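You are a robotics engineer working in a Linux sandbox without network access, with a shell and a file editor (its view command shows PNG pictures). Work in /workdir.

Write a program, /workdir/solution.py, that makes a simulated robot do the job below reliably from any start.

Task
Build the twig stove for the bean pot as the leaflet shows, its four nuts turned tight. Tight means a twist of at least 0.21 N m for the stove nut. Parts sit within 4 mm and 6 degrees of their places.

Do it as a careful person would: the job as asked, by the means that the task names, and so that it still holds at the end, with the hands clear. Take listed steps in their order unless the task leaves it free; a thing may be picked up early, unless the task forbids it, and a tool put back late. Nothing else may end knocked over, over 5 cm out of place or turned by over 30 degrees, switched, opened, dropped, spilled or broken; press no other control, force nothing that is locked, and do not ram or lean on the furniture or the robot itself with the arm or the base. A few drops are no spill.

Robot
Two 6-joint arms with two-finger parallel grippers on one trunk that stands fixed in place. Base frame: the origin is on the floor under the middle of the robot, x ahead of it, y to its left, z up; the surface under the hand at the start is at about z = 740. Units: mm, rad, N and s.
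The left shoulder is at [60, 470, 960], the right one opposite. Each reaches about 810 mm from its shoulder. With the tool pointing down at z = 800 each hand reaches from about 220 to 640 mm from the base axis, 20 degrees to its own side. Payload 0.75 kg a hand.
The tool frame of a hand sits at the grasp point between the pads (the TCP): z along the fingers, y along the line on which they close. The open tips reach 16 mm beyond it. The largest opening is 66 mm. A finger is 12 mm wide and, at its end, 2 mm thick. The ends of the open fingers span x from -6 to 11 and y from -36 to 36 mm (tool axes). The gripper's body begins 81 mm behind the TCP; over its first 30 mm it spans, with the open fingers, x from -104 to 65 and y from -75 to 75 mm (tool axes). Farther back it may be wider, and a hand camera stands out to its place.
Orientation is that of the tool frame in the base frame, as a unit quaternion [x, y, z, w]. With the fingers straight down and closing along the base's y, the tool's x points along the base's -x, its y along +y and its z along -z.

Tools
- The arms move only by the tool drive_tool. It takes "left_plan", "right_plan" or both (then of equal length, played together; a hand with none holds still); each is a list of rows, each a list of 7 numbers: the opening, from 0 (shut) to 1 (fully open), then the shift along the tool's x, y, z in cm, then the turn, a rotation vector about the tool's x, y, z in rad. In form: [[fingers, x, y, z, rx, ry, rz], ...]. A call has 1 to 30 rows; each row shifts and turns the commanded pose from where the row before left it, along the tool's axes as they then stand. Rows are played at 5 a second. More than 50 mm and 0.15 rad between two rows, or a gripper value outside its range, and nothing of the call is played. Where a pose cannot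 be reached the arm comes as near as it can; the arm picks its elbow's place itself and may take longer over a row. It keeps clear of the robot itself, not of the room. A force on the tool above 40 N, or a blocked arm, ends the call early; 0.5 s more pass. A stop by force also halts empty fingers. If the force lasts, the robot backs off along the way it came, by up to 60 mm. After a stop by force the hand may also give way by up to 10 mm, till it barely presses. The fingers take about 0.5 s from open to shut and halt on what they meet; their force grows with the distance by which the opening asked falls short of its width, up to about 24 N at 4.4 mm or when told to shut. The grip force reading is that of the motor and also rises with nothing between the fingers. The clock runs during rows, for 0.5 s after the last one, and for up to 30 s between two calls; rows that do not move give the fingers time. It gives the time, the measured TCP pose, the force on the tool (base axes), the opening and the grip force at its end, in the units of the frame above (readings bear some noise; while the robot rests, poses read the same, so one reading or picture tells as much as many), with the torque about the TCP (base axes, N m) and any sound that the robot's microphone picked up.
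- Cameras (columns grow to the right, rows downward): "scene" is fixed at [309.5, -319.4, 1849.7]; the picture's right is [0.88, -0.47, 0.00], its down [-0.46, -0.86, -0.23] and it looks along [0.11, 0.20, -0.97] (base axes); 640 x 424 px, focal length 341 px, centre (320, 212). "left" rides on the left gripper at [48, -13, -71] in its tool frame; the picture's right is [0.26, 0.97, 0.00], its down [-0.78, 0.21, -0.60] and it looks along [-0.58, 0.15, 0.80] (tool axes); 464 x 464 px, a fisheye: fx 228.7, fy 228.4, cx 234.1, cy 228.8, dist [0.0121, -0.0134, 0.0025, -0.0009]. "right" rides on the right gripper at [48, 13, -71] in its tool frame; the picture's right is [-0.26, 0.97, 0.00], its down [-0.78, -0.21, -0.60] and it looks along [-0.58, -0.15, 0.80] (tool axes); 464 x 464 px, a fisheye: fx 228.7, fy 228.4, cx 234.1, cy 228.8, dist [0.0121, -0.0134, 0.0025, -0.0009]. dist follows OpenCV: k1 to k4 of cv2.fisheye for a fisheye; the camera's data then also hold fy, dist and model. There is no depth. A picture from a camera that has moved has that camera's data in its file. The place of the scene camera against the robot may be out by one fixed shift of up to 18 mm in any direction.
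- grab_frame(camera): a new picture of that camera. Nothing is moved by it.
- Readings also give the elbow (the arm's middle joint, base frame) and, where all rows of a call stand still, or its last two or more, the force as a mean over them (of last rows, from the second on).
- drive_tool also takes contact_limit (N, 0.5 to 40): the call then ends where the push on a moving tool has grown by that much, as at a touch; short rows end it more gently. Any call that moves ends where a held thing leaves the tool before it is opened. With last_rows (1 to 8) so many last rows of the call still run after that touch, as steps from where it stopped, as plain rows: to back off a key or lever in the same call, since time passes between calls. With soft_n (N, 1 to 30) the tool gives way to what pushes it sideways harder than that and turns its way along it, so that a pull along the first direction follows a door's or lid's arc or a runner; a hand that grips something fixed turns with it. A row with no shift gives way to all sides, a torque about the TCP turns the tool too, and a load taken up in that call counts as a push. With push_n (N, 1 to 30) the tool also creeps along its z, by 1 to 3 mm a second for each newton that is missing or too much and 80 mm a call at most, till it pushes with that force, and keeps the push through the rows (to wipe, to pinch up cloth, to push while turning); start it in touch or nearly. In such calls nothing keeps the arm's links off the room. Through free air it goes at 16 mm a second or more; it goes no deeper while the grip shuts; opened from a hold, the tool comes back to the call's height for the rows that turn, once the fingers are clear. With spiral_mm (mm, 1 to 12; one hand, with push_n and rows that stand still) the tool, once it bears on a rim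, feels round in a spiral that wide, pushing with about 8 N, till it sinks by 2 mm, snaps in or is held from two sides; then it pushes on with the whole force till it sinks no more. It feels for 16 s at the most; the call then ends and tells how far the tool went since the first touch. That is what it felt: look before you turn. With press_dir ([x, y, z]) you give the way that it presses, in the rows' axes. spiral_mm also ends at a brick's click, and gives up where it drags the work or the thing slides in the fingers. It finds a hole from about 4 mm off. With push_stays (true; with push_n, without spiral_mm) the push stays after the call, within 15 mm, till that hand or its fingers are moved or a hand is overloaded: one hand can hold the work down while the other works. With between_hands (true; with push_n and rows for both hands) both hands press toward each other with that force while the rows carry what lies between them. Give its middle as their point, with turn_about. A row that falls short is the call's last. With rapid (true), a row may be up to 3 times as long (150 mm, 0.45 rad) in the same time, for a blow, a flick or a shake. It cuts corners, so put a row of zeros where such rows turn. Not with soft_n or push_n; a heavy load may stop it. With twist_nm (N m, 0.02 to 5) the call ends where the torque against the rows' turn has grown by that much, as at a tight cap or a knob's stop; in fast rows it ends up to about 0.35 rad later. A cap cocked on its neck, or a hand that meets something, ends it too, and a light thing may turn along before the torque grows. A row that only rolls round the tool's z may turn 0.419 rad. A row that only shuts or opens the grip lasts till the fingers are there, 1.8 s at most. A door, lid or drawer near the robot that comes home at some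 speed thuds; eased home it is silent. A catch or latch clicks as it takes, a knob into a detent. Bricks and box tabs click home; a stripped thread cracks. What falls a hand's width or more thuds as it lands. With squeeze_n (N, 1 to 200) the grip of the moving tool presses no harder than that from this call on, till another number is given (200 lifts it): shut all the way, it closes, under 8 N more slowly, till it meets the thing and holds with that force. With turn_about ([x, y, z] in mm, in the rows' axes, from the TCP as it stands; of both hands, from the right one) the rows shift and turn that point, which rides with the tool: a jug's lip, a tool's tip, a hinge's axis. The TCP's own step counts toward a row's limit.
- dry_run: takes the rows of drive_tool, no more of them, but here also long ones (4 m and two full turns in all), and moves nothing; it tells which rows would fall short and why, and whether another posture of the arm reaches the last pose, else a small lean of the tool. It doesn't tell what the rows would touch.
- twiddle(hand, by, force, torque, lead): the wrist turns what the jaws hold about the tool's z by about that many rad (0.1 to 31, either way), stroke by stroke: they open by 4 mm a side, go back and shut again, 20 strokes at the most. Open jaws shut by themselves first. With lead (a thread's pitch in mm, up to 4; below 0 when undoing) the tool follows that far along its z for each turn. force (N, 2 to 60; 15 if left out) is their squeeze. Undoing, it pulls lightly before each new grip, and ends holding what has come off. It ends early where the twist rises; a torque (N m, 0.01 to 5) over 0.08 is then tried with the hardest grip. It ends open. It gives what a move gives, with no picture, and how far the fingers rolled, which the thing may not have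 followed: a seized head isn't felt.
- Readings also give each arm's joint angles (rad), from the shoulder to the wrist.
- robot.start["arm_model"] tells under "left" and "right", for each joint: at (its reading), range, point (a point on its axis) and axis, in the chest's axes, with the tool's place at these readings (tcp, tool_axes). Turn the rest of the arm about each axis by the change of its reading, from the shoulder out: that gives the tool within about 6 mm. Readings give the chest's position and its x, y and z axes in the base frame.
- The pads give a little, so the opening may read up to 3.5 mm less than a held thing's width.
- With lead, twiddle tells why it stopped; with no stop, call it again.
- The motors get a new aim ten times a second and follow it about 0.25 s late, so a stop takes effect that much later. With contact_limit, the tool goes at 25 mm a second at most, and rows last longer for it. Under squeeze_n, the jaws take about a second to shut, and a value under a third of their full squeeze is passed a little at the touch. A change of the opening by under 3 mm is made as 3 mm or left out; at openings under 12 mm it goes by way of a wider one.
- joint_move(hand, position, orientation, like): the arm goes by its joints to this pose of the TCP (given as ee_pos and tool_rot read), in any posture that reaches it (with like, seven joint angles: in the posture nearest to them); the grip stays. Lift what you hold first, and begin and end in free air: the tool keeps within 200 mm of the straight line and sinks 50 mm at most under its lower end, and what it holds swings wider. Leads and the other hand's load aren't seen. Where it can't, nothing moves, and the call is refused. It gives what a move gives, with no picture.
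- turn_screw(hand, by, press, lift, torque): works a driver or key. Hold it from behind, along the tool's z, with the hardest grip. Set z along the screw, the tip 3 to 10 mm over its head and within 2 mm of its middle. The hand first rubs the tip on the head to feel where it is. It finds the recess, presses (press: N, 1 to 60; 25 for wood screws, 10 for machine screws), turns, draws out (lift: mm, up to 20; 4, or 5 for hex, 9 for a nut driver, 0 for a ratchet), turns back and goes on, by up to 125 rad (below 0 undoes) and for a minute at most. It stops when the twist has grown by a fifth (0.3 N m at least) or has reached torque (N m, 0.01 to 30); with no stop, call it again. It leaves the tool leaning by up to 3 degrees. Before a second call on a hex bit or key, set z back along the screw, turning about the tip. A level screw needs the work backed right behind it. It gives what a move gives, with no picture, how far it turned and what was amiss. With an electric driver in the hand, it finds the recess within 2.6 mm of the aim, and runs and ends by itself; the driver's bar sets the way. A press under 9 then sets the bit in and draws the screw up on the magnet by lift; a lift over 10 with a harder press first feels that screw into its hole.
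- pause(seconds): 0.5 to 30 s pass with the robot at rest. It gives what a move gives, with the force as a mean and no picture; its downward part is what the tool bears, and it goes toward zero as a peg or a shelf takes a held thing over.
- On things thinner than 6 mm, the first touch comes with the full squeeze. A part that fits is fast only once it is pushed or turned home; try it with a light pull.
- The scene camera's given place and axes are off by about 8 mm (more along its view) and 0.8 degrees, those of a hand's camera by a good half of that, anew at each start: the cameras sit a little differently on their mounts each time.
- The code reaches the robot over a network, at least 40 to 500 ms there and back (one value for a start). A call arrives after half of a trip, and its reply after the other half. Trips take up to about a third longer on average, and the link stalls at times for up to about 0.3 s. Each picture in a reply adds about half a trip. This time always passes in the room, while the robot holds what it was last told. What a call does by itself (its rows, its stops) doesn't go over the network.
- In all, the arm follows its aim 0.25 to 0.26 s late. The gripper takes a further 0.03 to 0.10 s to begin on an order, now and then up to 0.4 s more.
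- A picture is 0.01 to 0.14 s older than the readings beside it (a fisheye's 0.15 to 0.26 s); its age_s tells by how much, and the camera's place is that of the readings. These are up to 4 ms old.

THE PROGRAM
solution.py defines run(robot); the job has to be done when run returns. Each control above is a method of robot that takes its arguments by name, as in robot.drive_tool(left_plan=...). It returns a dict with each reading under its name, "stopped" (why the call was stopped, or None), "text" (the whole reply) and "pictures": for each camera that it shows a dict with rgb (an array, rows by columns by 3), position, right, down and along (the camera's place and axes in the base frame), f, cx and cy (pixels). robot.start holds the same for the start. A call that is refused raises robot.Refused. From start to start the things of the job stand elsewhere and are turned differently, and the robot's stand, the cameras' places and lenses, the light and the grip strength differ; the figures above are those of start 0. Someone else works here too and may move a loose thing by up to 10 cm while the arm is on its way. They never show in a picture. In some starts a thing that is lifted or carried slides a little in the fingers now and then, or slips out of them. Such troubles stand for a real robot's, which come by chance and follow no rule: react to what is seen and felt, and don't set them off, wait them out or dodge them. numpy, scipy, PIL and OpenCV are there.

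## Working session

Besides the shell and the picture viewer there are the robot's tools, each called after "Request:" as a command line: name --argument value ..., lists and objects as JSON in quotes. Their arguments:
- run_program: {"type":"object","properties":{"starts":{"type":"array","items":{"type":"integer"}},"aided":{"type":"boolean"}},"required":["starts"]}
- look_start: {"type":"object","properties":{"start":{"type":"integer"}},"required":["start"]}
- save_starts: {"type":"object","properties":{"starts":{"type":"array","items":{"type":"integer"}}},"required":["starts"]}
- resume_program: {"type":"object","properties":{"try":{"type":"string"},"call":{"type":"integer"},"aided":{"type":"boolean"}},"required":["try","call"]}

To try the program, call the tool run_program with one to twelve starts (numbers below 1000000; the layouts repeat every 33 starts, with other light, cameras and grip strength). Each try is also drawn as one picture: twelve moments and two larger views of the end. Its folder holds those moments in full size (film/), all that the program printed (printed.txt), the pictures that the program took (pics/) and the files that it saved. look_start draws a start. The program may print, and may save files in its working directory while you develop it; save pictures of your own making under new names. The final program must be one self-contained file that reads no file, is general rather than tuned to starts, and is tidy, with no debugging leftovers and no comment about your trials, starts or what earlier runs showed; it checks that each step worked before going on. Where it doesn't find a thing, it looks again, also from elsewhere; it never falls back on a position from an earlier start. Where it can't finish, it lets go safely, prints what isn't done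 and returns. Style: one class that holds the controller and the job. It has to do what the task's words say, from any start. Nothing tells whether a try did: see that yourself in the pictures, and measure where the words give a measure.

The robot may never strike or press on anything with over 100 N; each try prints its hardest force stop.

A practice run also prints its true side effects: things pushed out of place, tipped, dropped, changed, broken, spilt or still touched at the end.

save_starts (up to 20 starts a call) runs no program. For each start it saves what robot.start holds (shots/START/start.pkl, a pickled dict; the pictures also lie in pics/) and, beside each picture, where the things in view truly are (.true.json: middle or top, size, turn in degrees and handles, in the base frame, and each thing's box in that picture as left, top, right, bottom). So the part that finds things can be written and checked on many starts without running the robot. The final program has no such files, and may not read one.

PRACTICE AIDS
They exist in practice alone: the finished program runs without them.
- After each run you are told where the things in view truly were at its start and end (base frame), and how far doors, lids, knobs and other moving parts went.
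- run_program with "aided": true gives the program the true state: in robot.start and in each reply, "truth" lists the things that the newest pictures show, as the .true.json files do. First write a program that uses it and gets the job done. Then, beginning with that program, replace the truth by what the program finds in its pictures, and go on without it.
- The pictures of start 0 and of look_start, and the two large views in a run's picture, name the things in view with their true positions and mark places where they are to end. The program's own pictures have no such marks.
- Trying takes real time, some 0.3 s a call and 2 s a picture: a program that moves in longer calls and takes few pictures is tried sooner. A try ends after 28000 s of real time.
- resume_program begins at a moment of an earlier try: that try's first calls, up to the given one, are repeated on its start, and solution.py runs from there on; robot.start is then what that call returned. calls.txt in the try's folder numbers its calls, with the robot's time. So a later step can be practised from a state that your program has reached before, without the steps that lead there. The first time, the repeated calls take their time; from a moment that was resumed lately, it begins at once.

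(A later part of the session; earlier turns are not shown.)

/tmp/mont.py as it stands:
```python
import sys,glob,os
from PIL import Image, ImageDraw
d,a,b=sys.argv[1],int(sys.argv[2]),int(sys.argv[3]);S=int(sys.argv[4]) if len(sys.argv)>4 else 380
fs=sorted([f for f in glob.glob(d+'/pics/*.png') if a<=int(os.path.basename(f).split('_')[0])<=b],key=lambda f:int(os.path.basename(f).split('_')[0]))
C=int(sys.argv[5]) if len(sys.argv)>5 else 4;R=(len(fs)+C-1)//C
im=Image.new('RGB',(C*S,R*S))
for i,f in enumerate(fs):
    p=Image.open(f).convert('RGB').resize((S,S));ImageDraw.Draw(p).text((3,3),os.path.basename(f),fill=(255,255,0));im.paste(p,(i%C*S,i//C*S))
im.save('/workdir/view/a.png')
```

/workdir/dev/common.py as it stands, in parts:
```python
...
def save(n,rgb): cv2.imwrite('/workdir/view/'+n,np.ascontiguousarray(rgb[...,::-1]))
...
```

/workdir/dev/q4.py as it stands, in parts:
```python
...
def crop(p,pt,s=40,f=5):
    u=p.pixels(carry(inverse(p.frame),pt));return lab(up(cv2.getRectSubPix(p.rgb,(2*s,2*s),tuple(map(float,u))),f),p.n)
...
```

Request:
run_program --starts '[210,211,212,213,214,215,216,217,218,219]' --aided false

```text
start 210: the program ran to its end; ended at 1714 s after 905 calls; force stops 1, the hardest at 40 N; side effects: none; picture: runs/073_start210/film.png
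truly, at the start (base frame, mm): stove base middle [417.0, -53.0, 821.0], turned -89.0 degrees; ash pan middle [472.0, 113.0, 763.0], turned -89.0 degrees; fire grate middle [368.0, 128.0, 766.0], turned -177.0 degrees; fire brick middle [463.0, -182.0, 795.0], turned 1.0 degrees; fire brick middle [464.0, -230.0, 795.0], turned 1.0 degrees; fire brick middle [465.0, -278.0, 795.0], turned 1.0 degrees; stove wall middle [463.0, -445.0, 801.0], turned 1.0 degrees; stove wall middle [462.0, -405.0, 801.0], turned 1.0 degrees; stove wall middle [461.0, -365.0, 801.0], turned 1.0 degrees; stove front middle [461.0, -325.0, 801.0], turned 1.0 degrees; stove top middle [434.0, 275.0, 771.0], turned -89.0 degrees; pot rest middle [346.0, -311.0, 774.0], turned 37.0 degrees; pot rest middle [239.0, -317.0, 774.0], turned 16.0 degrees; pot rest middle [234.0, -88.0, 774.0], turned 144.0 degrees; pot rest middle [236.0, -256.0, 774.0], turned -37.0 degrees; twig bar middle [251.0, -530.0, 746.0], turned 17.0 degrees
truly, at the end (base frame, mm): stove base middle [416.0, -53.0, 821.0], turned -89.0 degrees; ash pan middle [440.0, -54.0, 783.0], turned 1.0 degrees; fire grate middle [441.0, -54.0, 801.0], turned -89.0 degrees; fire brick middle [499.0, -51.0, 815.0], turned 91.0 degrees; fire brick middle [440.0, -112.0, 815.0], turned -179.0 degrees; stove wall middle [439.0, 23.0, 821.0], turned -179.0 degrees; stove wall middle [442.0, -128.0, 821.0], turned -179.0 degrees; stove front middle [365.0, -55.0, 821.0], turned -89.0 degrees; stove top middle [440.0, -53.0, 881.0], turned 92.0 degrees; pot rest middle [442.0, -113.0, 884.0], turned -23.0 degrees; pot rest middle [500.0, -52.0, 884.0], turned -104.0 degrees; pot rest middle [438.0, 7.0, 884.0], turned 13.0 degrees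; pot rest middle [378.0, -54.0, 884.0], turned -144.0 degrees; twig bar middle [327.0, -55.0, 790.0], turned -89.0 degrees; stove nut middle [516.0, -126.0, 882.0], turned -116.0 degrees; stove nut middle [363.0, 21.0, 882.0], turned 100.0 degrees
Setback: the fire grate has moved
Setback: stopped in row 1 (left hand): the force on the tool passed its limit at 40 N (the readings are from after the stop); the commanded pose is now the measured one
A nut is tight at 0.46 N m.
A nut is tight at 0.44 N m.
A nut is tight at 0.51 N m.
A nut is tight at 0.27 N m.
Setback: stopped in row 10 (right hand): the held thing left the tool; the commanded pose is now the measured one
Setback: stopped in row 5 (right hand): the held thing left the tool; the commanded pose is now the measured one
The stove is built.

start 211: the program ran to its end; ended at 1779 s after 961 calls; force stops 0; side effects: none; picture: runs/073_start211/film.png
truly, at the start (base frame, mm): stove base middle [464.0, -59.0, 821.0], turned -90.0 degrees; ash pan middle [524.0, 105.0, 763.0], turned -90.0 degrees; fire grate middle [399.0, 106.0, 766.0], turned -90.0 degrees; fire brick middle [507.0, -190.0, 795.0], turned 0.0 degrees; fire brick middle [506.0, -238.0, 795.0], turned 0.0 degrees; fire brick middle [506.0, -286.0, 795.0], turned 0.0 degrees; stove wall middle [500.0, -453.0, 801.0], turned 0.0 degrees; stove wall middle [500.0, -413.0, 801.0], turned 0.0 degrees; stove wall middle [500.0, -373.0, 801.0], turned 0.0 degrees; stove front middle [501.0, -333.0, 801.0], turned 0.0 degrees; stove top middle [490.0, 268.0, 771.0], turned -90.0 degrees; pot rest middle [261.0, -111.0, 762.0], turned -55.0 degrees; pot rest middle [327.0, 9.0, 774.0], turned 146.0 degrees; pot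 rest middle [271.0, -47.0, 774.0], turned 81.0 degrees; pot rest middle [409.0, -283.0, 774.0], turned -150.0 degrees; twig bar middle [297.0, -468.0, 770.0], turned 140.0 degrees
truly, at the end (base frame, mm): stove base middle [414.0, -52.0, 821.0], turned -88.0 degrees; ash pan middle [438.0, -52.0, 783.0], turned -88.0 degrees; fire grate middle [439.0, -53.0, 801.0], turned -88.0 degrees; fire brick middle [497.0, -50.0, 815.0], turned 92.0 degrees; fire brick middle [436.0, 9.0, 815.0], turned 2.0 degrees; fire brick middle [441.0, -110.0, 815.0], turned -178.0 degrees; stove wall middle [512.0, -49.0, 821.0], turned -88.0 degrees; stove wall middle [440.0, -127.0, 821.0], turned -178.0 degrees; stove front middle [363.0, -55.0, 821.0], turned 92.0 degrees; stove top middle [438.0, -53.0, 881.0], turned -178.0 degrees; pot rest middle [440.0, -114.0, 884.0], turned -177.0 degrees; pot rest middle [377.0, -56.0, 884.0], turned 143.0 degrees; pot rest middle [436.0, 8.0, 884.0], turned 5.0 degrees; pot rest middle [499.0, -51.0, 884.0], turned 106.0 degrees; twig bar middle [325.0, -56.0, 790.0], turned -88.0 degrees; stove nut middle [360.0, 21.0, 882.0], turned 11.0 degrees
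Setback: stopped in row 4 (right hand): the arm was blocked; the commanded pose is now the measured one
Setback: stopped in row 4 (right hand): the arm was blocked; the commanded pose is now the measured one
Setback: the fire grate has moved
A nut is tight at 0.47 N m.
A nut is tight at 0.40 N m.
A nut is tight at 0.47 N m.
A nut is tight at 0.49 N m.
The stove is built.

start 212: the program ran to its end; ended at 1950 s after 885 calls; force stops 0; side effects: none; picture: runs/073_start212/film.png
truly, at the start (base frame, mm): stove base middle [413.0, -9.0, 821.0], turned -92.0 degrees; ash pan middle [478.0, 153.0, 763.0], turned -92.0 degrees; fire grate middle [257.0, 208.0, 766.0], turned 100.0 degrees; fire brick middle [451.0, -141.0, 795.0], turned -2.0 degrees; fire brick middle [449.0, -189.0, 795.0], turned -2.0 degrees; fire brick middle [447.0, -237.0, 795.0], turned -2.0 degrees; stove wall middle [435.0, -404.0, 801.0], turned -2.0 degrees; stove wall middle [436.0, -364.0, 801.0], turned -2.0 degrees; stove wall middle [438.0, -324.0, 801.0], turned -2.0 degrees; stove front middle [440.0, -284.0, 801.0], turned -2.0 degrees; stove top middle [450.0, 317.0, 771.0], turned -92.0 degrees; pot rest middle [250.0, -441.0, 762.0], turned 143.0 degrees; pot rest middle [253.0, -130.0, 774.0], turned 142.0 degrees; pot rest middle [353.0, -195.0, 774.0], turned -57.0 degrees; pot rest middle [328.0, -417.0, 774.0], turned -103.0 degrees; twig bar middle [238.0, -65.0, 770.0], turned -158.0 degrees
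truly, at the end (base frame, mm): stove base middle [413.0, -9.0, 821.0], turned -92.0 degrees; ash pan middle [437.0, -10.0, 783.0], turned -93.0 degrees; fire grate middle [436.0, -9.0, 801.0], turned -93.0 degrees; fire brick middle [435.0, -69.0, 815.0], turned -3.0 degrees; fire brick middle [496.0, -14.0, 815.0], turned 87.0 degrees; fire brick middle [440.0, 49.0, 815.0], turned 178.0 degrees; stove wall middle [433.0, -86.0, 821.0], turned 178.0 degrees; stove wall middle [439.0, 65.0, 821.0], turned 177.0 degrees; stove top middle [436.0, -10.0, 881.0], turned -2.0 degrees; pot rest middle [375.0, -8.0, 884.0], turned -51.0 degrees; pot rest middle [438.0, 50.0, 884.0], turned 137.0 degrees; pot rest middle [434.0, -72.0, 884.0], turned -166.0 degrees; pot rest middle [497.0, -12.0, 884.0], turned 133.0 degrees; twig bar middle [324.0, -5.0, 790.0], turned 88.0 degrees; stove nut middle [365.0, 68.0, 882.0], turned -121.0 degrees; stove nut middle [358.0, -82.0, 882.0], turned -96.0 degrees
A nut is tight at 0.36 N m.
A nut is tight at 0.47 N m.
A nut is tight at 0.35 N m.
A nut is tight at 0.39 N m.
Setback: stopped in row 5 (right hand): the held thing left the tool; the commanded pose is now the measured one
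The stove is built.

start 213: the program ran to its end; ended at 1611 s after 825 calls; force stops 0; side effects: none; picture: runs/073_start213/film.png
truly, at the start (base frame, mm): stove base middle [419.0, -8.0, 821.0], turned -90.0 degrees; ash pan middle [426.0, 159.0, 763.0], turned 76.0 degrees; fire grate middle [273.0, 190.0, 766.0], turned 121.0 degrees; fire brick middle [462.0, -138.0, 795.0], turned 0.0 degrees; fire brick middle [462.0, -186.0, 795.0], turned 0.0 degrees; fire brick middle [462.0, -234.0, 795.0], turned 0.0 degrees; stove wall middle [457.0, -401.0, 801.0], turned 0.0 degrees; stove wall middle [457.0, -361.0, 801.0], turned 0.0 degrees; stove wall middle [457.0, -321.0, 801.0], turned 0.0 degrees; stove front middle [457.0, -281.0, 801.0], turned 0.0 degrees; stove top middle [442.0, 320.0, 771.0], turned -90.0 degrees; pot rest middle [235.0, -265.0, 774.0], turned -159.0 degrees; pot rest middle [252.0, -172.0, 774.0], turned 11.0 degrees; pot rest middle [250.0, -92.0, 774.0], turned 63.0 degrees; pot rest middle [436.0, -453.0, 762.0], turned -130.0 degrees; twig bar middle [255.0, -384.0, 770.0], turned 85.0 degrees
truly, at the end (base frame, mm): stove base middle [418.0, -7.0, 821.0], turned -90.0 degrees; ash pan middle [441.0, -8.0, 783.0], turned 90.0 degrees; fire grate middle [442.0, -8.0, 801.0], turned -90.0 degrees; fire brick middle [441.0, 51.0, 815.0], turned 0.0 degrees; fire brick middle [502.0, -7.0, 815.0], turned 90.0 degrees; fire brick middle [441.0, -65.0, 815.0], turned 0.0 degrees; stove wall middle [442.0, -82.0, 821.0], turned -179.0 degrees; stove front middle [368.0, -7.0, 821.0], turned 90.0 degrees; stove top middle [441.0, -5.0, 881.0], turned 0.0 degrees; pot rest middle [441.0, -67.0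, 884.0], turned -80.0 degrees; pot rest middle [380.0, -5.0, 884.0], turned 7.0 degrees; pot rest middle [441.0, 56.0, 884.0], turned 81.0 degrees; pot rest middle [502.0, -5.0, 884.0], turned -40.0 degrees; twig bar middle [329.0, -8.0, 790.0], turned -90.0 degrees; stove nut middle [517.0, -82.0, 882.0], turned -168.0 degrees; stove nut middle [367.0, 68.0, 882.0], turned -23.0 degrees
A nut is tight at 0.40 N m.
A nut is tight at 0.44 N m.
A nut is tight at 0.31 N m.
A nut is tight at 0.42 N m.
The stove is built.

start 214: the program ran to its end; ended at 2040 s after 941 calls; force stops 0; side effects: none; picture: runs/073_start214/film.png
truly, at the start (base frame, mm): stove base middle [469.0, -58.0, 821.0], turned -90.0 degrees; ash pan middle [527.0, 107.0, 763.0], turned -90.0 degrees; fire grate middle [420.0, 121.0, 766.0], turned 85.0 degrees; fire brick middle [512.0, -188.0, 795.0], turned 0.0 degrees; fire brick middle [512.0, -236.0, 795.0], turned 0.0 degrees; fire brick middle [512.0, -284.0, 795.0], turned 0.0 degrees; stove wall middle [507.0, -451.0, 801.0], turned 0.0 degrees; stove wall middle [507.0, -411.0, 801.0], turned 0.0 degrees; stove wall middle [507.0, -371.0, 801.0], turned 0.0 degrees; stove front middle [507.0, -331.0, 801.0], turned 0.0 degrees; stove top middle [492.0, 270.0, 771.0], turned -90.0 degrees; pot rest middle [623.0, -234.0, 750.0], turned -95.0 degrees; pot rest middle [312.0, -289.0, 774.0], turned 121.0 degrees; pot rest middle [263.0, -431.0, 762.0], turned 156.0 degrees; pot rest middle [400.0, -229.0, 774.0], turned 135.0 degrees; twig bar middle [308.0, -450.0, 770.0], turned -62.0 degrees
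truly, at the end (base frame, mm): stove base middle [419.0, -61.0, 821.0], turned -84.0 degrees; ash pan middle [442.0, -59.0, 783.0], turned -84.0 degrees; fire grate middle [442.0, -58.0, 801.0], turned 96.0 degrees; fire brick middle [500.0, -52.0, 815.0], turned 96.0 degrees; fire brick middle [449.0, -117.0, 815.0], turned -175.0 degrees; stove wall middle [435.0, 16.0, 821.0], turned -174.0 degrees; stove wall middle [451.0, -133.0, 821.0], turned -174.0 degrees; stove front middle [368.0, -66.0, 821.0], turned -84.0 degrees; stove top middle [444.0, -59.0, 881.0], turned -84.0 degrees; pot rest middle [504.0, -52.0, 884.0], turned -33.0 degrees; pot rest middle [450.0, -121.0, 884.0], turned 74.0 degrees; pot rest middle [436.0, 1.0, 884.0], turned 73.0 degrees; pot rest middle [383.0, -66.0, 884.0], turned 69.0 degrees; twig bar middle [330.0, -70.0, 790.0], turned 96.0 degrees; stove nut middle [360.0, 9.0, 882.0], turned 2.0 degrees; stove nut middle [525.0, -125.0, 882.0], turned 178.0 degrees
Setback: stopped in row 5 (right hand): the arm was blocked; the commanded pose is now the measured one
Setback: stopped in row 4 (right hand): the arm was blocked; the commanded pose is now the measured one
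Setback: stopped in row 5 (right hand): the arm was blocked; the commanded pose is now the measured one
A nut is tight at 0.43 N m.
A nut is tight at 0.36 N m.
A nut is tight at 0.46 N m.
A nut is tight at 0.47 N m.
Setback: the hand has met something
The stove is built.

start 215: the program ran to its end; ended at 2303 s after 1097 calls; force stops 0; side effects: none; picture: runs/073_start215/film.png
truly, at the start (base frame, mm): stove base middle [517.0, -21.0, 821.0], turned -90.0 degrees; ash pan middle [575.0, 145.0, 763.0], turned -90.0 degrees; fire grate middle [450.0, 144.0, 766.0], turned -90.0 degrees; fire brick middle [561.0, -150.0, 795.0], turned 0.0 degrees; fire brick middle [561.0, -198.0, 795.0], turned 0.0 degrees; fire brick middle [561.0, -246.0, 795.0], turned 0.0 degrees; stove wall middle [557.0, -413.0, 801.0], turned 0.0 degrees; stove wall middle [557.0, -373.0, 801.0], turned 0.0 degrees; stove wall middle [557.0, -333.0, 801.0], turned 0.0 degrees; stove front middle [556.0, -293.0, 801.0], turned 0.0 degrees; stove top middle [539.0, 307.0, 771.0], turned -90.0 degrees; pot rest middle [340.0, -77.0, 774.0], turned -116.0 degrees; pot rest middle [342.0, -419.0, 774.0], turned -105.0 degrees; pot rest middle [436.0, -334.0, 774.0], turned 119.0 degrees; pot rest middle [672.0, -228.0, 750.0], turned -87.0 degrees; twig bar middle [316.0, -231.0, 764.0], turned -126.0 degrees
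truly, at the end (base frame, mm): stove base middle [436.0, 0.0, 821.0], turned -89.0 degrees; ash pan middle [460.0, 1.0, 783.0], turned -89.0 degrees; fire grate middle [460.0, 2.0, 801.0], turned 91.0 degrees; fire brick middle [518.0, 0.0, 815.0], turned 91.0 degrees; fire brick middle [460.0, -58.0, 815.0], turned 1.0 degrees; stove wall middle [460.0, -74.0, 821.0], turned -180.0 degrees; stove front middle [384.0, 0.0, 821.0], turned 91.0 degrees; stove top middle [460.0, 1.0, 881.0], turned -89.0 degrees; pot rest middle [520.0, 2.0, 884.0], turned 124.0 degrees; pot rest middle [461.0, -60.0, 884.0], turned -104.0 degrees; pot rest middle [393.0, -1.0, 884.0], turned 150.0 degrees; pot rest middle [458.0, 62.0, 884.0], turned -45.0 degrees; twig bar middle [346.0, -1.0, 790.0], turned -89.0 degrees; stove nut middle [384.0, 74.0, 882.0], turned 74.0 degrees; stove nut middle [385.0, -76.0, 882.0], turned -31.0 degrees; stove nut middle [534.0, 76.0, 882.0], turned 55.0 degrees
Setback: the pot rest has slid in the fingers
Setback: stopped in row 5 (left hand): the arm was blocked; the commanded pose is now the measured one
A nut is tight at 0.41 N m.
A nut is tight at 0.34 N m.
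Setback: the nut binds before it is down
A nut is tight at 0.51 N m.
Setback: the stove nut has moved
Setback: the stove nut can't be put down as it is held
A nut is tight at 0.36 N m.
Setback: the twig bar has moved
Setback: the twig bar has moved
The stove is built.

start 216: the program ran to its end; ended at 2098 s after 1078 calls; force stops 0; side effects: none; picture: runs/073_start216/film.png
truly, at the start (base frame, mm): stove base middle [391.0, -56.0, 816.0], turned -91.0 degrees; ash pan middle [572.0, 102.0, 763.0], turned -89.0 degrees; fire grate middle [447.0, 100.0, 766.0], turned -89.0 degrees; fire brick middle [562.0, -193.0, 795.0], turned 1.0 degrees; fire brick middle [562.0, -241.0, 795.0], turned 1.0 degrees; fire brick middle [563.0, -289.0, 795.0], turned 1.0 degrees; stove wall middle [561.0, -456.0, 801.0], turned 1.0 degrees; stove wall middle [560.0, -416.0, 801.0], turned 1.0 degrees; stove wall middle [559.0, -376.0, 801.0], turned 1.0 degrees; stove front middle [559.0, -336.0, 801.0], turned 1.0 degrees; stove top middle [535.0, 265.0, 771.0], turned -89.0 degrees; pot rest middle [325.0, -353.0, 774.0], turned -37.0 degrees; pot rest middle [521.0, -501.0, 762.0], turned -163.0 degrees; pot rest middle [473.0, -178.0, 774.0], turned -61.0 degrees; pot rest middle [585.0, -70.0, 774.0], turned -61.0 degrees; twig bar middle [644.0, -267.0, 764.0], turned 53.0 degrees
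truly, at the end (base frame, mm): stove base middle [389.0, -56.0, 816.0], turned -91.0 degrees; fire grate middle [411.0, -56.0, 797.0], turned -91.0 degrees; fire brick middle [472.0, -56.0, 815.0], turned 89.0 degrees; fire brick middle [412.0, -115.0, 811.0], turned -180.0 degrees; stove wall middle [412.0, -130.0, 817.0], turned 179.0 degrees; stove wall middle [487.0, -56.0, 822.0], turned 89.0 degrees; stove wall middle [413.0, 19.0, 817.0], turned -1.0 degrees; stove front middle [337.0, -56.0, 813.0], turned -91.0 degrees; stove top middle [409.0, -56.0, 877.0], turned -90.0 degrees; pot rest middle [198.0, -63.0, 55.0], turned -144.0 degrees; pot rest middle [408.0, -117.0, 880.0], turned 174.0 degrees; pot rest middle [518.0, -69.0, 770.0], turned -16.0 degrees; pot rest middle [409.0, 5.0, 880.0], turned -45.0 degrees; twig bar middle [317.0, -57.0, 777.0], turned 89.0 degrees; stove nut middle [483.0, -132.0, 883.0], turned 39.0 degrees; stove nut middle [333.0, -130.0, 874.0], turned 128.0 degrees
Setback: stopped in row 4 (right hand): the held thing left the tool; the commanded pose is now the measured one
A nut is tight at 0.34 N m.
A nut is tight at 0.31 N m.
A nut is tight at 0.29 N m.
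A nut is tight at 0.34 N m.
Setback: the twig bar is not where it was
Setback: the twig bar has slid in the fingers
Setback: the twig bar is not where it was put
Setback: the twig bar is not where it was
Setback: the twig bar has slid in the fingers
The stove is built.

start 217: the program ran to its end; ended at 2000 s after 884 calls; force stops 0; side effects: none; picture: runs/073_start217/film.png
truly, at the start (base frame, mm): stove base middle [419.0, -67.0, 821.0], turned -90.0 degrees; ash pan middle [478.0, 98.0, 763.0], turned -90.0 degrees; fire grate middle [353.0, 98.0, 766.0], turned -90.0 degrees; fire brick middle [462.0, -197.0, 795.0], turned 0.0 degrees; fire brick middle [462.0, -245.0, 795.0], turned 0.0 degrees; fire brick middle [462.0, -293.0, 795.0], turned 0.0 degrees; stove wall middle [457.0, -460.0, 801.0], turned 0.0 degrees; stove wall middle [457.0, -420.0, 801.0], turned 0.0 degrees; stove wall middle [457.0, -380.0, 801.0], turned 0.0 degrees; stove front middle [457.0, -340.0, 801.0], turned 0.0 degrees; stove top middle [443.0, 261.0, 771.0], turned -90.0 degrees; pot rest middle [246.0, -388.0, 774.0], turned -173.0 degrees; pot rest middle [209.0, -213.0, 762.0], turned -48.0 degrees; pot rest middle [225.0, -291.0, 774.0], turned -63.0 degrees; pot rest middle [271.0, -173.0, 774.0], turned 8.0 degrees; twig bar middle [246.0, -458.0, 770.0], turned 21.0 degrees
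truly, at the end (base frame, mm): stove base middle [405.0, -64.0, 821.0], turned -89.0 degrees; ash pan middle [428.0, -65.0, 783.0], turned 1.0 degrees; fire grate middle [429.0, -64.0, 801.0], turned -89.0 degrees; fire brick middle [427.0, -5.0, 815.0], turned 1.0 degrees; fire brick middle [488.0, -61.0, 815.0], turned 91.0 degrees; fire brick middle [430.0, -122.0, 815.0], turned 1.0 degrees; stove wall middle [426.0, 11.0, 821.0], turned -179.0 degrees; stove wall middle [429.0, -138.0, 821.0], turned -179.0 degrees; stove front middle [354.0, -66.0, 821.0], turned -89.0 degrees; stove top middle [430.0, -65.0, 881.0], turned 2.0 degrees; pot rest middle [429.0, -4.0, 884.0], turned 152.0 degrees; pot rest middle [490.0, -64.0, 884.0], turned 154.0 degrees; pot rest middle [431.0, -126.0, 884.0], turned -169.0 degrees; pot rest middle [369.0, -67.0, 884.0], turned 24.0 degrees; twig bar middle [315.0, -67.0, 790.0], turned -89.0 degrees; stove nut middle [505.0, -136.0, 882.0], turned 0.0 degrees
Setback: stopped in row 5 (right hand): the arm was blocked; the commanded pose is now the measured one
Setback: stopped in row 4 (right hand): the held thing left the tool; the commanded pose is now the measured one
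A nut is tight at 0.48 N m.
A nut is tight at 0.44 N m.
Setback: the stove nut has moved
A nut is tight at 0.48 N m.
Setback: the stove nut has moved
A nut is tight at 0.37 N m.
The stove is built.

start 218: the program ran to its end; ended at 3320 s after 1764 calls; force stops 0; side effects: none; picture: runs/073_start218/film.png
truly, at the start (base frame, mm): stove base middle [519.0, -8.0, 821.0], turned -90.0 degrees; ash pan middle [577.0, 157.0, 763.0], turned -90.0 degrees; fire grate middle [452.0, 157.0, 766.0], turned -90.0 degrees; fire brick middle [562.0, -138.0, 795.0], turned 0.0 degrees; fire brick middle [562.0, -186.0, 795.0], turned 0.0 degrees; fire brick middle [562.0, -234.0, 795.0], turned 0.0 degrees; stove wall middle [557.0, -401.0, 801.0], turned 0.0 degrees; stove wall middle [557.0, -361.0, 801.0], turned 0.0 degrees; stove wall middle [557.0, -321.0, 801.0], turned 0.0 degrees; stove front middle [557.0, -281.0, 801.0], turned 0.0 degrees; stove top middle [542.0, 320.0, 771.0], turned -90.0 degrees; pot rest middle [326.0, -192.0, 774.0], turned 70.0 degrees; pot rest middle [565.0, -459.0, 762.0], turned -93.0 degrees; pot rest middle [316.0, -266.0, 762.0], turned 40.0 degrees; pot rest middle [380.0, -2.0, 774.0], turned -161.0 degrees; twig bar middle [459.0, -269.0, 770.0], turned 65.0 degrees
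truly, at the end (base frame, mm): stove base middle [451.0, 10.0, 821.0], turned -88.0 degrees; ash pan middle [474.0, 10.0, 783.0], turned -88.0 degrees; fire grate middle [474.0, 10.0, 801.0], turned 93.0 degrees; fire brick middle [533.0, 12.0, 815.0], turned 92.0 degrees; fire brick middle [475.0, -114.0, 771.0], turned 2.0 degrees; stove wall middle [473.0, 85.0, 821.0], turned 2.0 degrees; stove wall middle [550.0, 13.0, 821.0], turned -88.0 degrees; stove wall middle [478.0, -64.0, 821.0], turned -178.0 degrees; stove front middle [400.0, 8.0, 821.0], turned 92.0 degrees; stove top middle [473.0, 12.0, 881.0], turned -88.0 degrees; pot rest middle [471.0, 73.0, 884.0], turned 44.0 degrees; pot rest middle [411.0, 10.0, 884.0], turned 140.0 degrees; pot rest middle [475.0, -48.0, 884.0], turned -158.0 degrees; pot rest middle [533.0, 14.0, 884.0], turned 5.0 degrees; twig bar middle [362.0, 7.0, 790.0], turned 92.0 degrees; stove nut middle [402.0, -67.0, 882.0], turned 100.0 degrees
Setback: stopped in row 5 (left hand): the arm was blocked; the commanded pose is now the measured one
Setback: stopped in row 5 (left hand): the arm was blocked; the commanded pose is now the measured one
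Setback: the fire brick has slid in the fingers
Setback: the stove wall does not go into its place
Setback: the stove wall has slid in the fingers
Setback: the stove wall does not go into its place
Setback: the stove wall has slid in the fingers
A nut is tight at 0.31 N m.
A nut is tight at 0.31 N m.
A nut is tight at 0.36 N m.
Setback: stopped in row 7 (left hand): the held thing left the tool; the commanded pose is now the measured one
A nut is tight at 0.35 N m.
Setback: stopped in row 20 (right hand): the held thing left the tool; the commanded pose is now the measured one
The stove is built.

start 219: the program ran to its end; ended at 1857 s after 986 calls; force stops 0; side effects: none; picture: runs/073_start219/film.png
truly, at the start (base frame, mm): stove base middle [457.0, -44.0, 821.0], turned -91.0 degrees; ash pan middle [400.0, 119.0, 763.0], turned -148.0 degrees; fire grate middle [268.0, -24.0, 761.0], turned -178.0 degrees; fire brick middle [498.0, -175.0, 795.0], turned -1.0 degrees; fire brick middle [497.0, -223.0, 795.0], turned -1.0 degrees; fire brick middle [496.0, -271.0, 795.0], turned -1.0 degrees; stove wall middle [488.0, -438.0, 801.0], turned -1.0 degrees; stove wall middle [489.0, -398.0, 801.0], turned -1.0 degrees; stove wall middle [490.0, -358.0, 801.0], turned -1.0 degrees; stove front middle [490.0, -318.0, 801.0], turned -1.0 degrees; stove top middle [487.0, 283.0, 771.0], turned -91.0 degrees; pot rest middle [282.0, -369.0, 774.0], turned 140.0 degrees; pot rest middle [532.0, -501.0, 762.0], turned -151.0 degrees; pot rest middle [380.0, -181.0, 774.0], turned 70.0 degrees; pot rest middle [279.0, -280.0, 774.0], turned 138.0 degrees; twig bar middle [306.0, -479.0, 764.0], turned -52.0 degrees
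truly, at the end (base frame, mm): stove base middle [440.0, -36.0, 821.0], turned -92.0 degrees; ash pan middle [462.0, -38.0, 783.0], turned 178.0 degrees; fire grate middle [461.0, -38.0, 801.0], turned 88.0 degrees; fire brick middle [461.0, -96.0, 815.0], turned 179.0 degrees; fire brick middle [523.0, -39.0, 815.0], turned 89.0 degrees; stove wall middle [467.0, 39.0, 821.0], turned 178.0 degrees; stove wall middle [461.0, -112.0, 821.0], turned 178.0 degrees; stove front middle [389.0, -34.0, 821.0], turned 89.0 degrees; stove top middle [465.0, -38.0, 881.0], turned -91.0 degrees; pot rest middle [525.0, -39.0, 884.0], turned -95.0 degrees; pot rest middle [465.0, 23.0, 884.0], turned 179.0 degrees; pot rest middle [404.0, -36.0, 884.0], turned -59.0 degrees; pot rest middle [463.0, -99.0, 884.0], turned -72.0 degrees; twig bar middle [351.0, -34.0, 790.0], turned -92.0 degrees; stove nut middle [391.0, 40.0, 882.0], turned -56.0 degrees; stove nut middle [387.0, -110.0, 882.0], turned 79.0 degrees
A nut is tight at 0.38 N m.
A nut is tight at 0.28 N m.
A nut is tight at 0.44 N m.
A nut is tight at 0.33 N m.
Setback: the pot rest is not where it was put
Setback: the twig bar has moved
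The stove is built.
```

```bash
cd /workdir/runs; python - <<'EOF'
from PIL import Image
import glob
ims=[Image.open(f'{d}/film.png').crop((0,600,640,1000)) for d in ('073_start215','068_start204','073_start216','073_start218')]
o=Image.new('RGB',(1280,800))
for i,m in enumerate(ims): o.paste(m,(i%2*640,i//2*400))
o.save('/workdir/view/b.png')
EOF
cd 073_start216; n=$(ls pics | grep png | awk -F_ '{print $1+0}' | sort -n | tail -76 | head -1); m=$(ls pics | grep png | awk -F_ '{print $1+0}' | sort -n | tail -41 | head -1); echo $n $m; sed -i 's/C=4;/C=int(sys.argv[5]) if len(sys.argv)>5 else 4;/' /tmp/mont.py; python /tmp/mont.py /workdir/runs/073_start216 $n $m 300 6
```

```text
823 962
```

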